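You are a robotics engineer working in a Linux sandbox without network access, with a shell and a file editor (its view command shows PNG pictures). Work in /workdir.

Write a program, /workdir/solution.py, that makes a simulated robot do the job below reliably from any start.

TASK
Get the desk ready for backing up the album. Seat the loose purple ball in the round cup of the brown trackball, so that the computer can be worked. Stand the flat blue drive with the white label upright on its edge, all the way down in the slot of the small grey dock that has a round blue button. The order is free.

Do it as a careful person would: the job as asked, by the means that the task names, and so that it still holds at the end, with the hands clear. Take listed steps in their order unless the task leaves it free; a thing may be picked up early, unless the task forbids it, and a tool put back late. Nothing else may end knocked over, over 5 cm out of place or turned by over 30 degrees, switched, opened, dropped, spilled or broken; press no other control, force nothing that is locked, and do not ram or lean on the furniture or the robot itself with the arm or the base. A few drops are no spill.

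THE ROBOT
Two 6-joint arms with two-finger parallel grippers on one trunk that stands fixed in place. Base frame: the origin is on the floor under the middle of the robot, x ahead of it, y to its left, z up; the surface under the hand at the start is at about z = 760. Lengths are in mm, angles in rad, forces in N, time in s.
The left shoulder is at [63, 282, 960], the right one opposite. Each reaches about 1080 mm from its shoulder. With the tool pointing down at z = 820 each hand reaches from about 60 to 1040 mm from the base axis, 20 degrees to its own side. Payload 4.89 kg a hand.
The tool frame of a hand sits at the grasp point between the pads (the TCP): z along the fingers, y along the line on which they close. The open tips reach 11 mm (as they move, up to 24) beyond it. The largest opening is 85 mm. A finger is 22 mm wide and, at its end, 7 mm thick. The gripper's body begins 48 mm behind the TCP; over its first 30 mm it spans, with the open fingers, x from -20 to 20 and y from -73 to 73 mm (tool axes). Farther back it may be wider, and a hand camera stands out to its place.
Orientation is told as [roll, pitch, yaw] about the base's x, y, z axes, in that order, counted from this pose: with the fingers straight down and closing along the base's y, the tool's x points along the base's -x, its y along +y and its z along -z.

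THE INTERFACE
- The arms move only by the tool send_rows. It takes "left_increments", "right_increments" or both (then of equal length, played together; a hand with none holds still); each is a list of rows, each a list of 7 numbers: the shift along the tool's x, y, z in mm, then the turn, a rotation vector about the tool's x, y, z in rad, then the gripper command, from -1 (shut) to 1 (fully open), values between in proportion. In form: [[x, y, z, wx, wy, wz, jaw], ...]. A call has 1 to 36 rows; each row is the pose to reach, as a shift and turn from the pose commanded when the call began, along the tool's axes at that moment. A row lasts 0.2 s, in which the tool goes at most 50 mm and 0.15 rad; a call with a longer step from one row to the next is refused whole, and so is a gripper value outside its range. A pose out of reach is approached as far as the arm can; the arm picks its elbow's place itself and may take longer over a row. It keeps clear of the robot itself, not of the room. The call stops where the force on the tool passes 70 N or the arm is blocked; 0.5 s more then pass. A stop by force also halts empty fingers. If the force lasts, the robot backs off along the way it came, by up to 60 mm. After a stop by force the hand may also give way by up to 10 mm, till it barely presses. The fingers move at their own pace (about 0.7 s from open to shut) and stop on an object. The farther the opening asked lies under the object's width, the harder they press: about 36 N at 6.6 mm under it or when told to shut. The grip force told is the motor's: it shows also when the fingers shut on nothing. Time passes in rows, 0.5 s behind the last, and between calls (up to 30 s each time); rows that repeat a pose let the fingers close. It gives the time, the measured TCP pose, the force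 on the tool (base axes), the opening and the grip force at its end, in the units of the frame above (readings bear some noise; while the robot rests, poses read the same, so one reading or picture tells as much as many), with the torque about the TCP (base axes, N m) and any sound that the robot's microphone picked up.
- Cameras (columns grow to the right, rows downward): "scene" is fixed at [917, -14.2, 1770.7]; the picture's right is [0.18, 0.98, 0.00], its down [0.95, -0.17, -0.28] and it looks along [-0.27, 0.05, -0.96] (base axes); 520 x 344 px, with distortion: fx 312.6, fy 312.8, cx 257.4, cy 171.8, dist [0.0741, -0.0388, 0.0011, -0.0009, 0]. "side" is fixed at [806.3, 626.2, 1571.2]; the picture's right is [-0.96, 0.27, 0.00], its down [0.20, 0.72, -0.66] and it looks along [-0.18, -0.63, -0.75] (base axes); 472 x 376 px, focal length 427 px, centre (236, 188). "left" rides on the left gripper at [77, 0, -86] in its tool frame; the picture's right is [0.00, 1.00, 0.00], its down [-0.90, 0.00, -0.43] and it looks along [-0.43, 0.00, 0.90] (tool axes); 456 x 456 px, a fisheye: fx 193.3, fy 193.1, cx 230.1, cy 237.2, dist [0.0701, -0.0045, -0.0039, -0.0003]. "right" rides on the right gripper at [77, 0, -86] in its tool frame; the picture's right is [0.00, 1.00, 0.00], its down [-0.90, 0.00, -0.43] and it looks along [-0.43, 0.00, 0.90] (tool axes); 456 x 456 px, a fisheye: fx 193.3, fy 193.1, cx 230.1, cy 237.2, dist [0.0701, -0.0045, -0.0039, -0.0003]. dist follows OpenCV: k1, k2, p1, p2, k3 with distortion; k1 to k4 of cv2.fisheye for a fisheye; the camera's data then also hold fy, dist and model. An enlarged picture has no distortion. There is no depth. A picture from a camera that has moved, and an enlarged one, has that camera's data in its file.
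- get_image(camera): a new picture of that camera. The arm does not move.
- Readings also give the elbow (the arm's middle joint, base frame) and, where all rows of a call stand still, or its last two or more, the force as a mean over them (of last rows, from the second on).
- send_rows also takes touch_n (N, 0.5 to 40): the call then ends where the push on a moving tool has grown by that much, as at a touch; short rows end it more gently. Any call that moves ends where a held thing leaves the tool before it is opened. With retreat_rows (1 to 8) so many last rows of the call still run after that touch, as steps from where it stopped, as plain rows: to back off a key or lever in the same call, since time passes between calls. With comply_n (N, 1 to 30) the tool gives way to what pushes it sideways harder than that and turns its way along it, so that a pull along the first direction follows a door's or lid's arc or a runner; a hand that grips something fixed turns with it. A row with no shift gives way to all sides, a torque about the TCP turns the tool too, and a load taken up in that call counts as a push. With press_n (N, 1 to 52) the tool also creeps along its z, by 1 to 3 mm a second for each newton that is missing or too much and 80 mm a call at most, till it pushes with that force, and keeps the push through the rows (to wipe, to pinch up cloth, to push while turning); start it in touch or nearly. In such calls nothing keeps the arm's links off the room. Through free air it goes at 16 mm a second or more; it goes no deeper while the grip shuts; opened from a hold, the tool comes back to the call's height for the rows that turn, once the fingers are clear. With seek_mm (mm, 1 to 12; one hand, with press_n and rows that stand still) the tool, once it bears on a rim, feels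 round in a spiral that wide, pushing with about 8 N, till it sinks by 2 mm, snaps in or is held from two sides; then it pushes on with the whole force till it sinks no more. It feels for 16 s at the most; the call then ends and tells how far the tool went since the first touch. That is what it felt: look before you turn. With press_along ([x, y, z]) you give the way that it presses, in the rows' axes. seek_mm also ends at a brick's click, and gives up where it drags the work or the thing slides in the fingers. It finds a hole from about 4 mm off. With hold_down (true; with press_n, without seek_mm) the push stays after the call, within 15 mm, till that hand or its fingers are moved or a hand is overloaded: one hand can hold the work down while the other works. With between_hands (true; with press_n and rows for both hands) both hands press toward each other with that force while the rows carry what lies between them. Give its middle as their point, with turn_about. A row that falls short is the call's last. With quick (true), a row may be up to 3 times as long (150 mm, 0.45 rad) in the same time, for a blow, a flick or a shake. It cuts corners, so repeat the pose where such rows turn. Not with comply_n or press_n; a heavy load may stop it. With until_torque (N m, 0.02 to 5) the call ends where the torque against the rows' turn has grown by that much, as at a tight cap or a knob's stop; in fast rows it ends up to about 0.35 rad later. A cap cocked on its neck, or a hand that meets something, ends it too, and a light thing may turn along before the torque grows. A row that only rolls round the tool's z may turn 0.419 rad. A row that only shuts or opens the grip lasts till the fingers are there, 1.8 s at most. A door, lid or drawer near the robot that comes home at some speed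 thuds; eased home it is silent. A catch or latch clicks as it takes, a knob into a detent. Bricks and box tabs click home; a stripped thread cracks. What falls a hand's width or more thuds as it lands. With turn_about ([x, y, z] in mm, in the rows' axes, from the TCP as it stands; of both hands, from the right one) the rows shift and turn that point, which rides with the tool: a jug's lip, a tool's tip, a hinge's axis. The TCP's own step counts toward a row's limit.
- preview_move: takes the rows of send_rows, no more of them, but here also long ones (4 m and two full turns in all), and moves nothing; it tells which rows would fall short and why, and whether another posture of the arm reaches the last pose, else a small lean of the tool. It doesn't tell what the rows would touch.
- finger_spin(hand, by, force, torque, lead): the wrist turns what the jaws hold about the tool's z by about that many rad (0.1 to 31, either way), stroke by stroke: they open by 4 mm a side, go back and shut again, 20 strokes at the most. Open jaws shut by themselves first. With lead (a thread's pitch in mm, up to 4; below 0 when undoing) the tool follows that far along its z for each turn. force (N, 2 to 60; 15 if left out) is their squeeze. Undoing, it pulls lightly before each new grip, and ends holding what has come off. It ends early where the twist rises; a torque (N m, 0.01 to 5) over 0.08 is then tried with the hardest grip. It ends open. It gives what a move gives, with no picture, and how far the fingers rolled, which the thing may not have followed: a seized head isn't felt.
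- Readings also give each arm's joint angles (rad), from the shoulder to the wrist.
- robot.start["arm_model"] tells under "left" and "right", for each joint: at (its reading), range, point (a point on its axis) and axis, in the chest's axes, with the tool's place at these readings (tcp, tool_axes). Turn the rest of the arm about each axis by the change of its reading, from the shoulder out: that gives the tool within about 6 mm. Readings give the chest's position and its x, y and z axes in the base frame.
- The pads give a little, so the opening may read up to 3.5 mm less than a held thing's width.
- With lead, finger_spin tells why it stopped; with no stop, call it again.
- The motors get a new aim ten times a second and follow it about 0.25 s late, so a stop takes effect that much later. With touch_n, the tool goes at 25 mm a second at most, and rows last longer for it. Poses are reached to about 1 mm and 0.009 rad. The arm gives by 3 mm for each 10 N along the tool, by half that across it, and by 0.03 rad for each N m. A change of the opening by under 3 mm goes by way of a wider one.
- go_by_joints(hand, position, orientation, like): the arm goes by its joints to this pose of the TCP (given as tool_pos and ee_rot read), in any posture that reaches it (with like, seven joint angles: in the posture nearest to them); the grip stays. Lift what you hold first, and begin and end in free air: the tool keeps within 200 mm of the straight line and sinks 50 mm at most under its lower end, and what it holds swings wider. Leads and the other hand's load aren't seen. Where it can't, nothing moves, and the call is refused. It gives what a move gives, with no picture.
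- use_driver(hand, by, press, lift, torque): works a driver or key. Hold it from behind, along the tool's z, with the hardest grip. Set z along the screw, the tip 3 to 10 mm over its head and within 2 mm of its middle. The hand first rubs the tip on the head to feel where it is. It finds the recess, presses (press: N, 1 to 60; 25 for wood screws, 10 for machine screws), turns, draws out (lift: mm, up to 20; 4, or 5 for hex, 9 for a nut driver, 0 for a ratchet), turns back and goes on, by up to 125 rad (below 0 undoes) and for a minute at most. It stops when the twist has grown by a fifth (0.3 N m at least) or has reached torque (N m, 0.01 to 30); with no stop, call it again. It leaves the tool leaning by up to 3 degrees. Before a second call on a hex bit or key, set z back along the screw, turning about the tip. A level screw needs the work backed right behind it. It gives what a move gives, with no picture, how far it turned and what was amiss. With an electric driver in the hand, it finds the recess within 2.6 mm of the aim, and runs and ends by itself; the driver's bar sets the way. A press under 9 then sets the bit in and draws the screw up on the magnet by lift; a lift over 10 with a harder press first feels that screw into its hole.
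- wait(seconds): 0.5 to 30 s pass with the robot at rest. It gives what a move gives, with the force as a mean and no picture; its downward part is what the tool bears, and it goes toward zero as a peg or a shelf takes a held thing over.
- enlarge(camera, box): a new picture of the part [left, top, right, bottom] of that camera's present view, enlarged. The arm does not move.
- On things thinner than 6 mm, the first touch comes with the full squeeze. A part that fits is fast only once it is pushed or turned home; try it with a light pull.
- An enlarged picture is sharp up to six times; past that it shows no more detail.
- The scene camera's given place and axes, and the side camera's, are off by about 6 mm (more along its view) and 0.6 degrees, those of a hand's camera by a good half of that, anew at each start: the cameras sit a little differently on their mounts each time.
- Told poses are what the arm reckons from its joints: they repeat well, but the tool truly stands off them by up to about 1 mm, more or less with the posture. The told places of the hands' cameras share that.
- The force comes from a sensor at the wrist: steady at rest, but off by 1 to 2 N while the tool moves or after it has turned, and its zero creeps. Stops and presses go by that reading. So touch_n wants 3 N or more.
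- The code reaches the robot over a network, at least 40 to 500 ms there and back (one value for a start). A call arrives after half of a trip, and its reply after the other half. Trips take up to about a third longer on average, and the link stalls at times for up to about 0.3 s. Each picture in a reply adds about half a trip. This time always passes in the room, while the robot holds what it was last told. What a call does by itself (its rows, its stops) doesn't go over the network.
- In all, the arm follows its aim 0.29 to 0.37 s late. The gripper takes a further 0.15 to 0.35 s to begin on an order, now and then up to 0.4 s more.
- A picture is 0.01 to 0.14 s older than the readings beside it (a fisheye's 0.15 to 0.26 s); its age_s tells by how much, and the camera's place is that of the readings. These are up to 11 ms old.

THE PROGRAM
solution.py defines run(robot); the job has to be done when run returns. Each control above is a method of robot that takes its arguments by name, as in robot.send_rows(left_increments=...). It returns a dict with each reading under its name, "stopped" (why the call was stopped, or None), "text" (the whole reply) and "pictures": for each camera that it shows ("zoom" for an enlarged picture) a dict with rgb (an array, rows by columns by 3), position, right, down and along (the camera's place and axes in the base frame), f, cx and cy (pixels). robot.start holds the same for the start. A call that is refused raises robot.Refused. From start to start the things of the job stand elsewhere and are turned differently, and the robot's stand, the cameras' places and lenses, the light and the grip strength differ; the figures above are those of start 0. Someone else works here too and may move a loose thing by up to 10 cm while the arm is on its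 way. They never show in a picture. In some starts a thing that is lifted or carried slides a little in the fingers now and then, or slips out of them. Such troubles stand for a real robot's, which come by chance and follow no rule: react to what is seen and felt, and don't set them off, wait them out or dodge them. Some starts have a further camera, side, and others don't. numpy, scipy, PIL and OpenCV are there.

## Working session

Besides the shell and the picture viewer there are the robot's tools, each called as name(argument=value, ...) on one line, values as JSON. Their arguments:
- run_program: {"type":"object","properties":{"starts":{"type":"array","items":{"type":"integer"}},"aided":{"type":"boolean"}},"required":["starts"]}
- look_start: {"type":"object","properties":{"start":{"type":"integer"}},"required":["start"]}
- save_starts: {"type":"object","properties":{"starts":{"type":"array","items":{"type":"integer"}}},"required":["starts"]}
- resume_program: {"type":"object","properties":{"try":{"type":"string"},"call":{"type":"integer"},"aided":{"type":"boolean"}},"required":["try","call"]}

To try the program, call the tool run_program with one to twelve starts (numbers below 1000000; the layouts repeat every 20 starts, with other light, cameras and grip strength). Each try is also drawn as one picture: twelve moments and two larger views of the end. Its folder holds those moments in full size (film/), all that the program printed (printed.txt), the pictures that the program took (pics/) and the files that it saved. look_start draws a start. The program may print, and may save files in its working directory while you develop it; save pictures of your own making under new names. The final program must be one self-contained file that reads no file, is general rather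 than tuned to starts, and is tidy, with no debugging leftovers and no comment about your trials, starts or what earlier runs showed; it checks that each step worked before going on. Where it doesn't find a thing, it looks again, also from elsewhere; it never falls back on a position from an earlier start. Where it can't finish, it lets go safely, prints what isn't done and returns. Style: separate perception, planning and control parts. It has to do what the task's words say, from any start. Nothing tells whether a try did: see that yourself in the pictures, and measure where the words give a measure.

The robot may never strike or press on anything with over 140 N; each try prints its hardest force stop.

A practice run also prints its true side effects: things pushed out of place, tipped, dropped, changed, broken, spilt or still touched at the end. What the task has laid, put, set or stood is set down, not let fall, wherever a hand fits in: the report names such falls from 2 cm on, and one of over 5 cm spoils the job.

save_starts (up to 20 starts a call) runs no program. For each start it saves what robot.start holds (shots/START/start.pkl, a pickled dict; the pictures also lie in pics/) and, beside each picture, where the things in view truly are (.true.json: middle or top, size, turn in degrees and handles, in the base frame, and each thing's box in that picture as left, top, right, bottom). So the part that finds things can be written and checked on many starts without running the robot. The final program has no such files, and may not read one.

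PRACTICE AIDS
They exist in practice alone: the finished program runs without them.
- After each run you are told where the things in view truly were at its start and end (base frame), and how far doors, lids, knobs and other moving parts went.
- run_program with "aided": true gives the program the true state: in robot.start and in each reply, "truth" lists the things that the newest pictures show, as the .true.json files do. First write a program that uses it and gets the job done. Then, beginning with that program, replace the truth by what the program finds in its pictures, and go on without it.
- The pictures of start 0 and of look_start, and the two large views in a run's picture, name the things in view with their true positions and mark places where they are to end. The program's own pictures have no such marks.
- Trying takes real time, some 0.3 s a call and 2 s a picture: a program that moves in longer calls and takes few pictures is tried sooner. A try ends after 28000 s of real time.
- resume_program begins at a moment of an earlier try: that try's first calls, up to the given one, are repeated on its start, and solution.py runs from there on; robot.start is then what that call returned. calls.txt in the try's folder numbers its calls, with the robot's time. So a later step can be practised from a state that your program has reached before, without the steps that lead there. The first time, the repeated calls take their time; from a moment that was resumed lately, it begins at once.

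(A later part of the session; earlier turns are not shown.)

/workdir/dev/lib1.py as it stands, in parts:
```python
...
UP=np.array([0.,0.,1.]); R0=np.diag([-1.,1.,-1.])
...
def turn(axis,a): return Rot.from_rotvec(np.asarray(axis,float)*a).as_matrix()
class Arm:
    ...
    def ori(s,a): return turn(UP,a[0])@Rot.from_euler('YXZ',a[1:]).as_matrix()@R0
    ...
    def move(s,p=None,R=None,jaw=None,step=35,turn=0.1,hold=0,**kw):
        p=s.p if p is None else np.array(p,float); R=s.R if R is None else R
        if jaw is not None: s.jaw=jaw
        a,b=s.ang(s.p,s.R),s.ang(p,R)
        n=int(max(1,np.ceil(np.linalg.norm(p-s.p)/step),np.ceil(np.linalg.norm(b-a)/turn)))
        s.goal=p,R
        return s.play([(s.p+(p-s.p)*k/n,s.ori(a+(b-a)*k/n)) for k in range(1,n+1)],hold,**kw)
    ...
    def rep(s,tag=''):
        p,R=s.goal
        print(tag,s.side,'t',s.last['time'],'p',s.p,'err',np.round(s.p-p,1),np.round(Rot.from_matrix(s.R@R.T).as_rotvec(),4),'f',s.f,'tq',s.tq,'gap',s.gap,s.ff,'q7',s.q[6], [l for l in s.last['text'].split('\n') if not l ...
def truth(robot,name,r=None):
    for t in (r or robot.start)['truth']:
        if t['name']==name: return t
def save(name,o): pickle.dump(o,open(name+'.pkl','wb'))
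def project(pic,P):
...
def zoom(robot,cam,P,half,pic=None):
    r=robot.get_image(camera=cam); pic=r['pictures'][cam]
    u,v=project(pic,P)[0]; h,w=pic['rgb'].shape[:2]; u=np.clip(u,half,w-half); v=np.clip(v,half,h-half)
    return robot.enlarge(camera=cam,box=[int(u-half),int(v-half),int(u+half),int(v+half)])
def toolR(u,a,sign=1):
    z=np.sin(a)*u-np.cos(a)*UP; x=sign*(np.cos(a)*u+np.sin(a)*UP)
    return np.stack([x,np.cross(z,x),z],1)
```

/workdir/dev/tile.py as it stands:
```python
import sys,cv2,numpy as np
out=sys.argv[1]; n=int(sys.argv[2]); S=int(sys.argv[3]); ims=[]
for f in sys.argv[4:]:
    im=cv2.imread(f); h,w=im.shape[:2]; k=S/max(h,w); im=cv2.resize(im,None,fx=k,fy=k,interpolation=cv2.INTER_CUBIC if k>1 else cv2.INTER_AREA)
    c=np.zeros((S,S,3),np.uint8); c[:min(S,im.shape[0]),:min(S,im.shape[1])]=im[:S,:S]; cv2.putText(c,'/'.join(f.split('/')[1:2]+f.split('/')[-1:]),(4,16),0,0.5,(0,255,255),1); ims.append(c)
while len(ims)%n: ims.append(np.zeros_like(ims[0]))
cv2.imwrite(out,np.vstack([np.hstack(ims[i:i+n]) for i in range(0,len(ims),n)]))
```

View /workdir/dev/t.png

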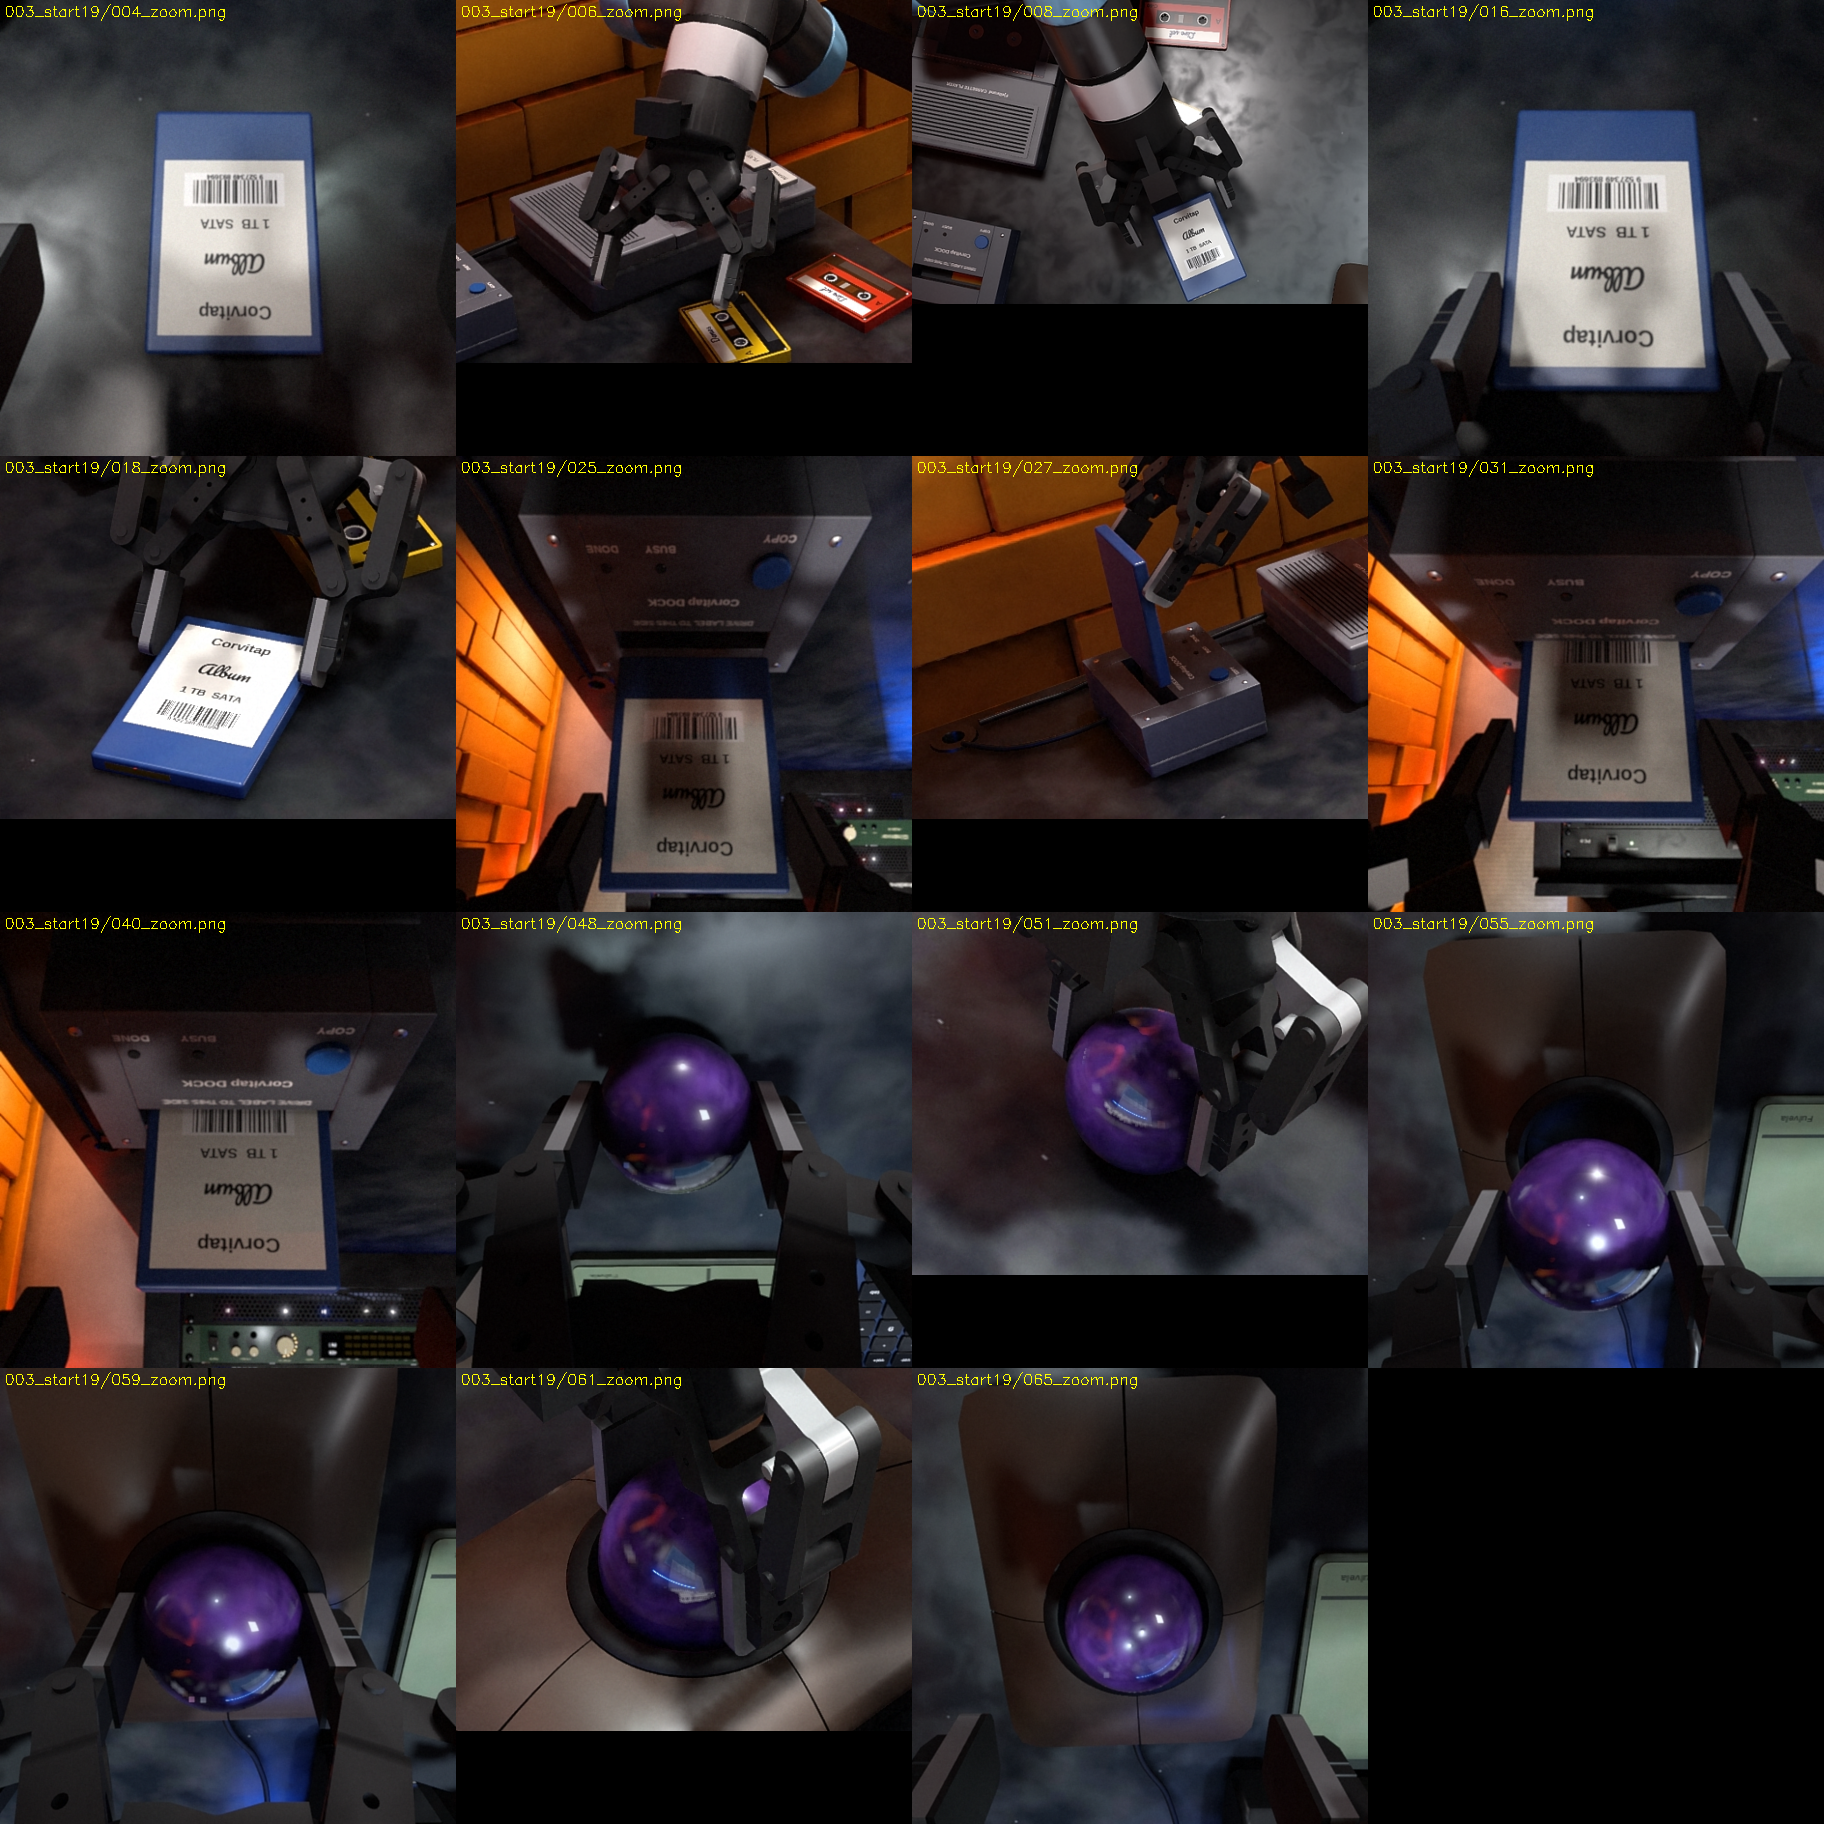

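```bash
cd /workdir; cat > dev/q1.py <<'E'
exec(open('dev/lib1.py').read())
def links(p,R,sg=1):
    base=np.array([60,-420*sg,960.]); off=134*sg
    W=p-242*R[:,2]; d=W-base; r2=d[0]**2+d[1]**2-off**2
    psi=np.arctan2(d[1],d[0])-np.arctan2(off,np.sqrt(r2)); H=turn(UP,psi); M=H.T@R@R0
    phi=np.arctan2(M[0,2],M[2,2]); e=H@[np.cos(phi),0,-np.sin(phi)]; n=H[:,1]*sg
    P6=W-100*e; P5=P6-127*n
    x,z=np.sqrt(r2)-100*np.cos(phi),d[2]+100*np.sin(phi); D=np.hypot(x,z)
    el=np.arctan2(z,x)+np.arccos((D*D+425**2-392**2)/(2*425*D)); E=base+H@[425*np.cos(el),7*sg,425*np.sin(el)]
    return dict(W=W,P6=P6,P5=P5,E=E,e=e,n=n,phi=phi)
y=np.radians(125); u=np.array([np.sin(y),-np.cos(y),0])
print(links(np.array([756.5,20,779.6]),toolR(u,np.pi/4)))
E
python3 dev/q1.py; ls runs/003_start19/film; python3 dev/tile.py dev/t.png 2 800 runs/003_start19/film/0[2346]*
```

```text
{'W': array([616.327, -78.15 , 950.72 ]), 'P6': array([ 548.581, -102.444,  881.291]), 'P5': array([ 591.449, -221.99 ,  881.291]), 'E': array([ 384.145, -296.328, 1205.58 ]), 'e': array([0.677, 0.243, 0.694]), 'n': array([-0.338,  0.941,  0.   ]), 'phi': np.float64(-0.7674245740528244)}
00_0s.png
01_7s.png
02_8s.png
03_13s.png
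04_19s.png
05_26s.png
06_32s.png
07_38s.png
08_44s.png
09_49s.png
10_57s.png
11_62s.png
```

View /workdir/dev/t.png

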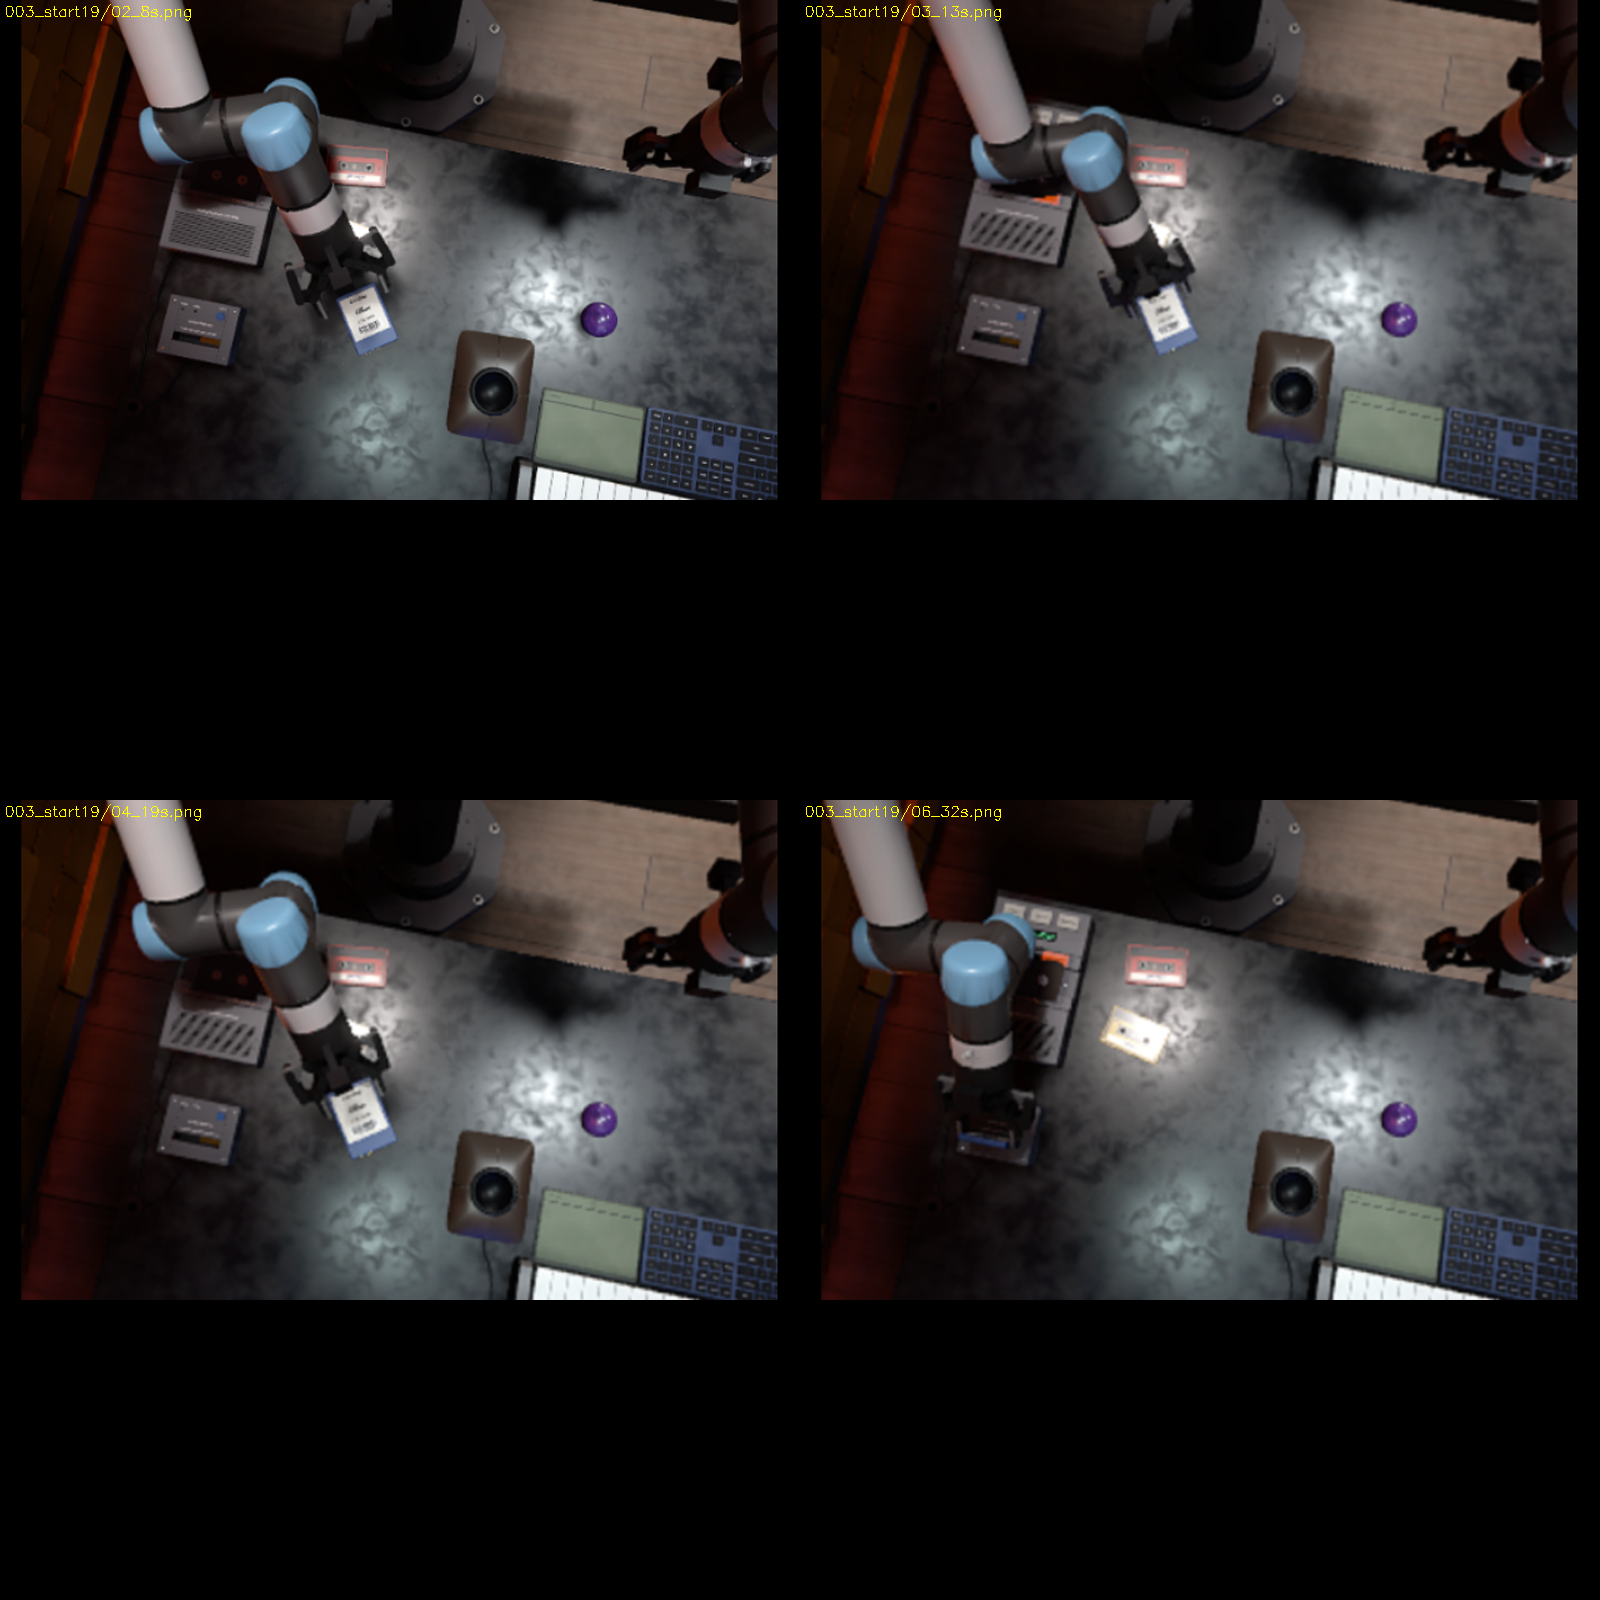

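```bash
cd /workdir; cat > dev/pv.py <<'E'
exec(open('/workdir/dev/lib1.py').read())
import json
def load(f):
    p=json.load(open(f[:-4]+'.json'))
    for k in('position','right','down','along'): p[k]=np.array(p[k])
    p['rgb']=cv2.imread(f)[:,:,::-1].copy(); return p
def ortho(pic,o,ex,ey,half,res):
    n=int(half/res); g=(np.arange(-n,n+1))*res; A,B=np.meshgrid(g,g)
    P=np.array(o)+A[...,None]*np.array(ex)+B[...,None]*np.array(ey)
    uv=project(pic,P.reshape(-1,3)).reshape(2*n+1,2*n+1,2).astype(np.float32)
    return cv2.remap(pic['rgb'],uv[...,0],uv[...,1],cv2.INTER_CUBIC)
def grid(im,res,step=10):
    im=im.copy(); n=im.shape[0]//2
    for k in range(-20,21):
        c=int(round(n+k*step/res))
        if 0<=c<im.shape[0]:
            im[c,::6]=(0,255,0) if k else (255,0,0); im[::6,c]=(0,255,0) if k else (255,0,0)
    return im
E
cat > dev/q2.py <<'E'
exec(open('/workdir/dev/pv.py').read())
y=np.radians(125); u=np.array([np.sin(y),-np.cos(y),0])
a=ortho(load('runs/003_start19/pics/016_zoom.png'),[783,38,769.5],np.cross(UP,u),u,75,.25)
b=ortho(load('runs/002_start0/pics/003_zoom.png'),[800,-210,806],[0,1,0],[1,0,0],75,.25)
c=ortho(load('runs/002_start0/pics/016_zoom.png'),[803,255,790],[0,1,0],[1,0,0],100,1/3)
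d=ortho(load('runs/002_start0/pics/019_zoom.png'),[803,255,790],[0,1,0],[1,0,0],100,1/3)
g=lambda im:(255*(im/255.)**.6).astype(np.uint8)
cv2.imwrite('dev/t.png',np.vstack([np.hstack([grid(g(a),.25),grid(g(b),.25)]),np.hstack([grid(g(c),1/3),grid(g(d),1/3)])])[:,:,::-1])
E
python3 dev/q2.py
```

```text
(no output)
```

View /workdir/dev/t.png

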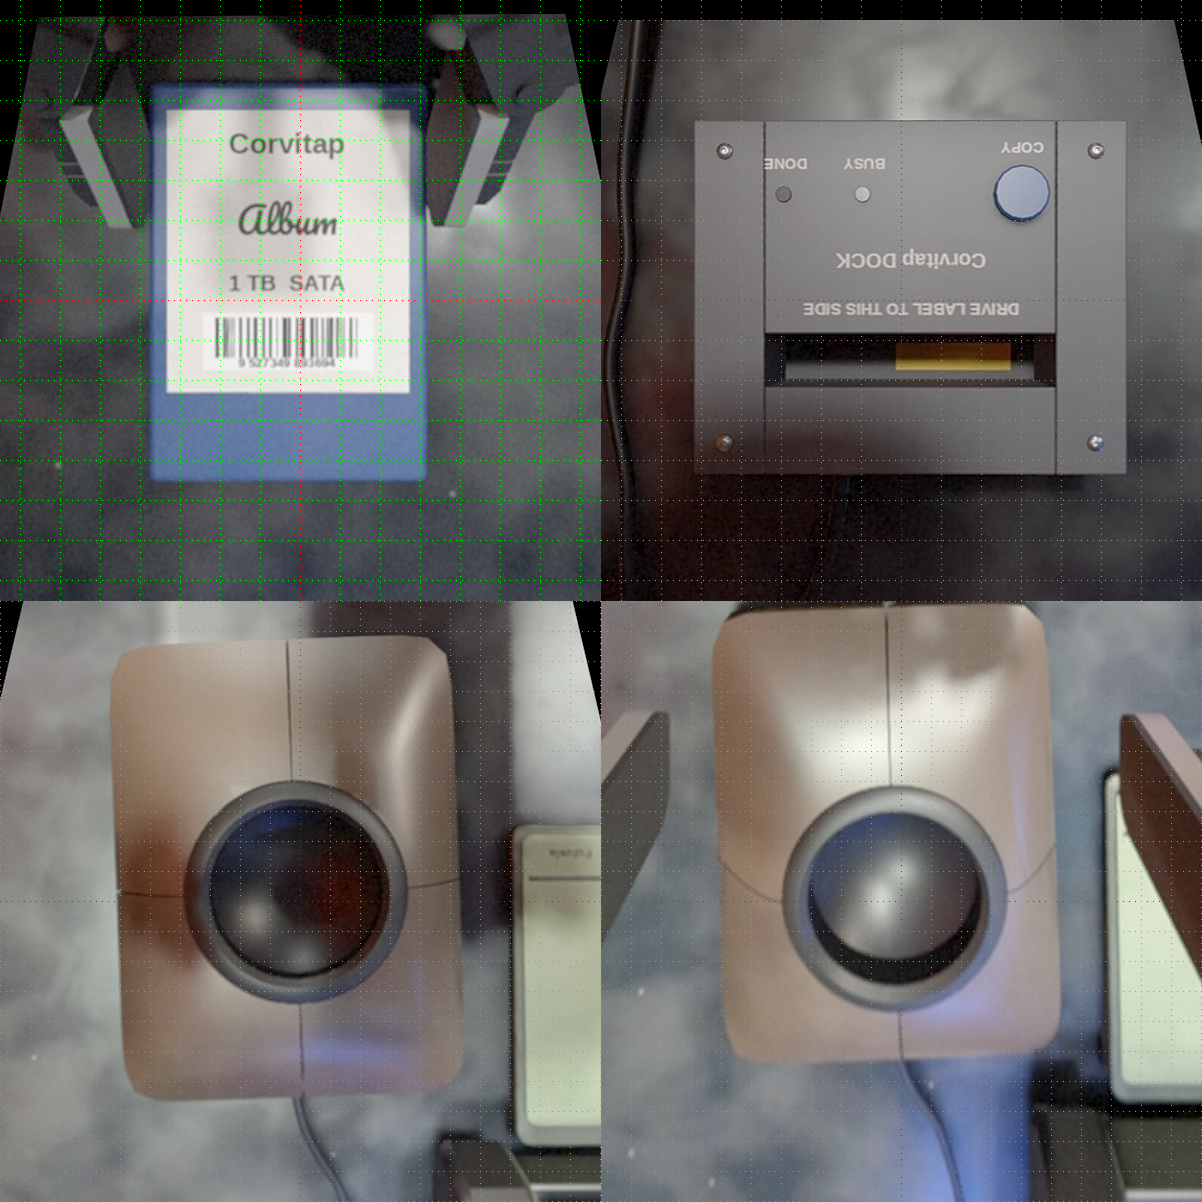

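```bash
cd /workdir; cat > dev/e3.py <<'E'
def run(robot):
    L,R=Arm(robot,'left'),Arm(robot,'right')
    T=lambda n,r=None:truth(robot,n,r)
    bay=np.array(T('drive dock bay')['top']); d=T('backup drive'); c=np.array(d['centre']); cup=np.array(T('trackball cup')['top']); ball=np.array(T('trackball ball')['centre'])
    out={'start':robot.start}
    def shot(a,name,P,rad):
        pic=dict(robot.start['pictures'][a.side]); pic['position']=a.p+a.R@[77,0,-86]; pic['right']=a.R[:,1]; pic['down']=a.R@[-.9025,0,-.4305]; pic['along']=a.R@[-.4305,0,.9025]
        u,v=project(pic,P)[0]; h=193*rad/np.linalg.norm(P-pic['position'])
        r=robot.enlarge(camera=a.side,box=[int(u-h),int(v-h),int(u+h),int(v+h)]); out[name]=dict(r['pictures']['zoom'],tool=(a.p,a.R),truth=r['truth'])
    def view(a,P,spin,tilt,loc=(45,0,100)):
        d=P-a.base; psi=np.arctan2(d[1],d[0])-np.arcsin(a.off/np.hypot(*d[:2]))
        G=a.ori([psi,-tilt,0,spin]); a.move(P-G@loc,G,step=45,turn=.13); 
        if np.linalg.norm(a.p-a.goal[0])>2: a.rep('short')
    park=lambda a:a.move([400,-320*a.sg,1060],R0,step=45,turn=.13)
    park(L); park(R)
    r=robot.get_image(camera='scene'); out['scene']=dict(r['pictures']['scene'],truth=r['truth'])
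    dock=bay+[-16,0,33]
    for i,(s,t) in enumerate(((1.8,.35),(-1.8,.35),(0,.35))):
        view(R,dock,s,t); shot(R,f'dock{i}',dock,95)
    view(R,c,0,.6,(30,0,150)); shot(R,'drive',c,110)
    park(R)
    for i,(s,t) in enumerate(((1.8,.2),(-1.8,.2),(0,.2))):
        view(L,cup+[0,0,24],s,t); shot(L,f'cup{i}',cup+[0,0,24],85)
    view(L,ball,0,0,(20,0,100)); shot(L,'ball',ball,80)
    if 'side' in robot.start['pictures']: zoom(robot,'side',L.p+[0,0,70],75)
    save('data',out)
E
cat dev/lib1.py dev/e3.py > solution.py
```

```text
(no output)
```

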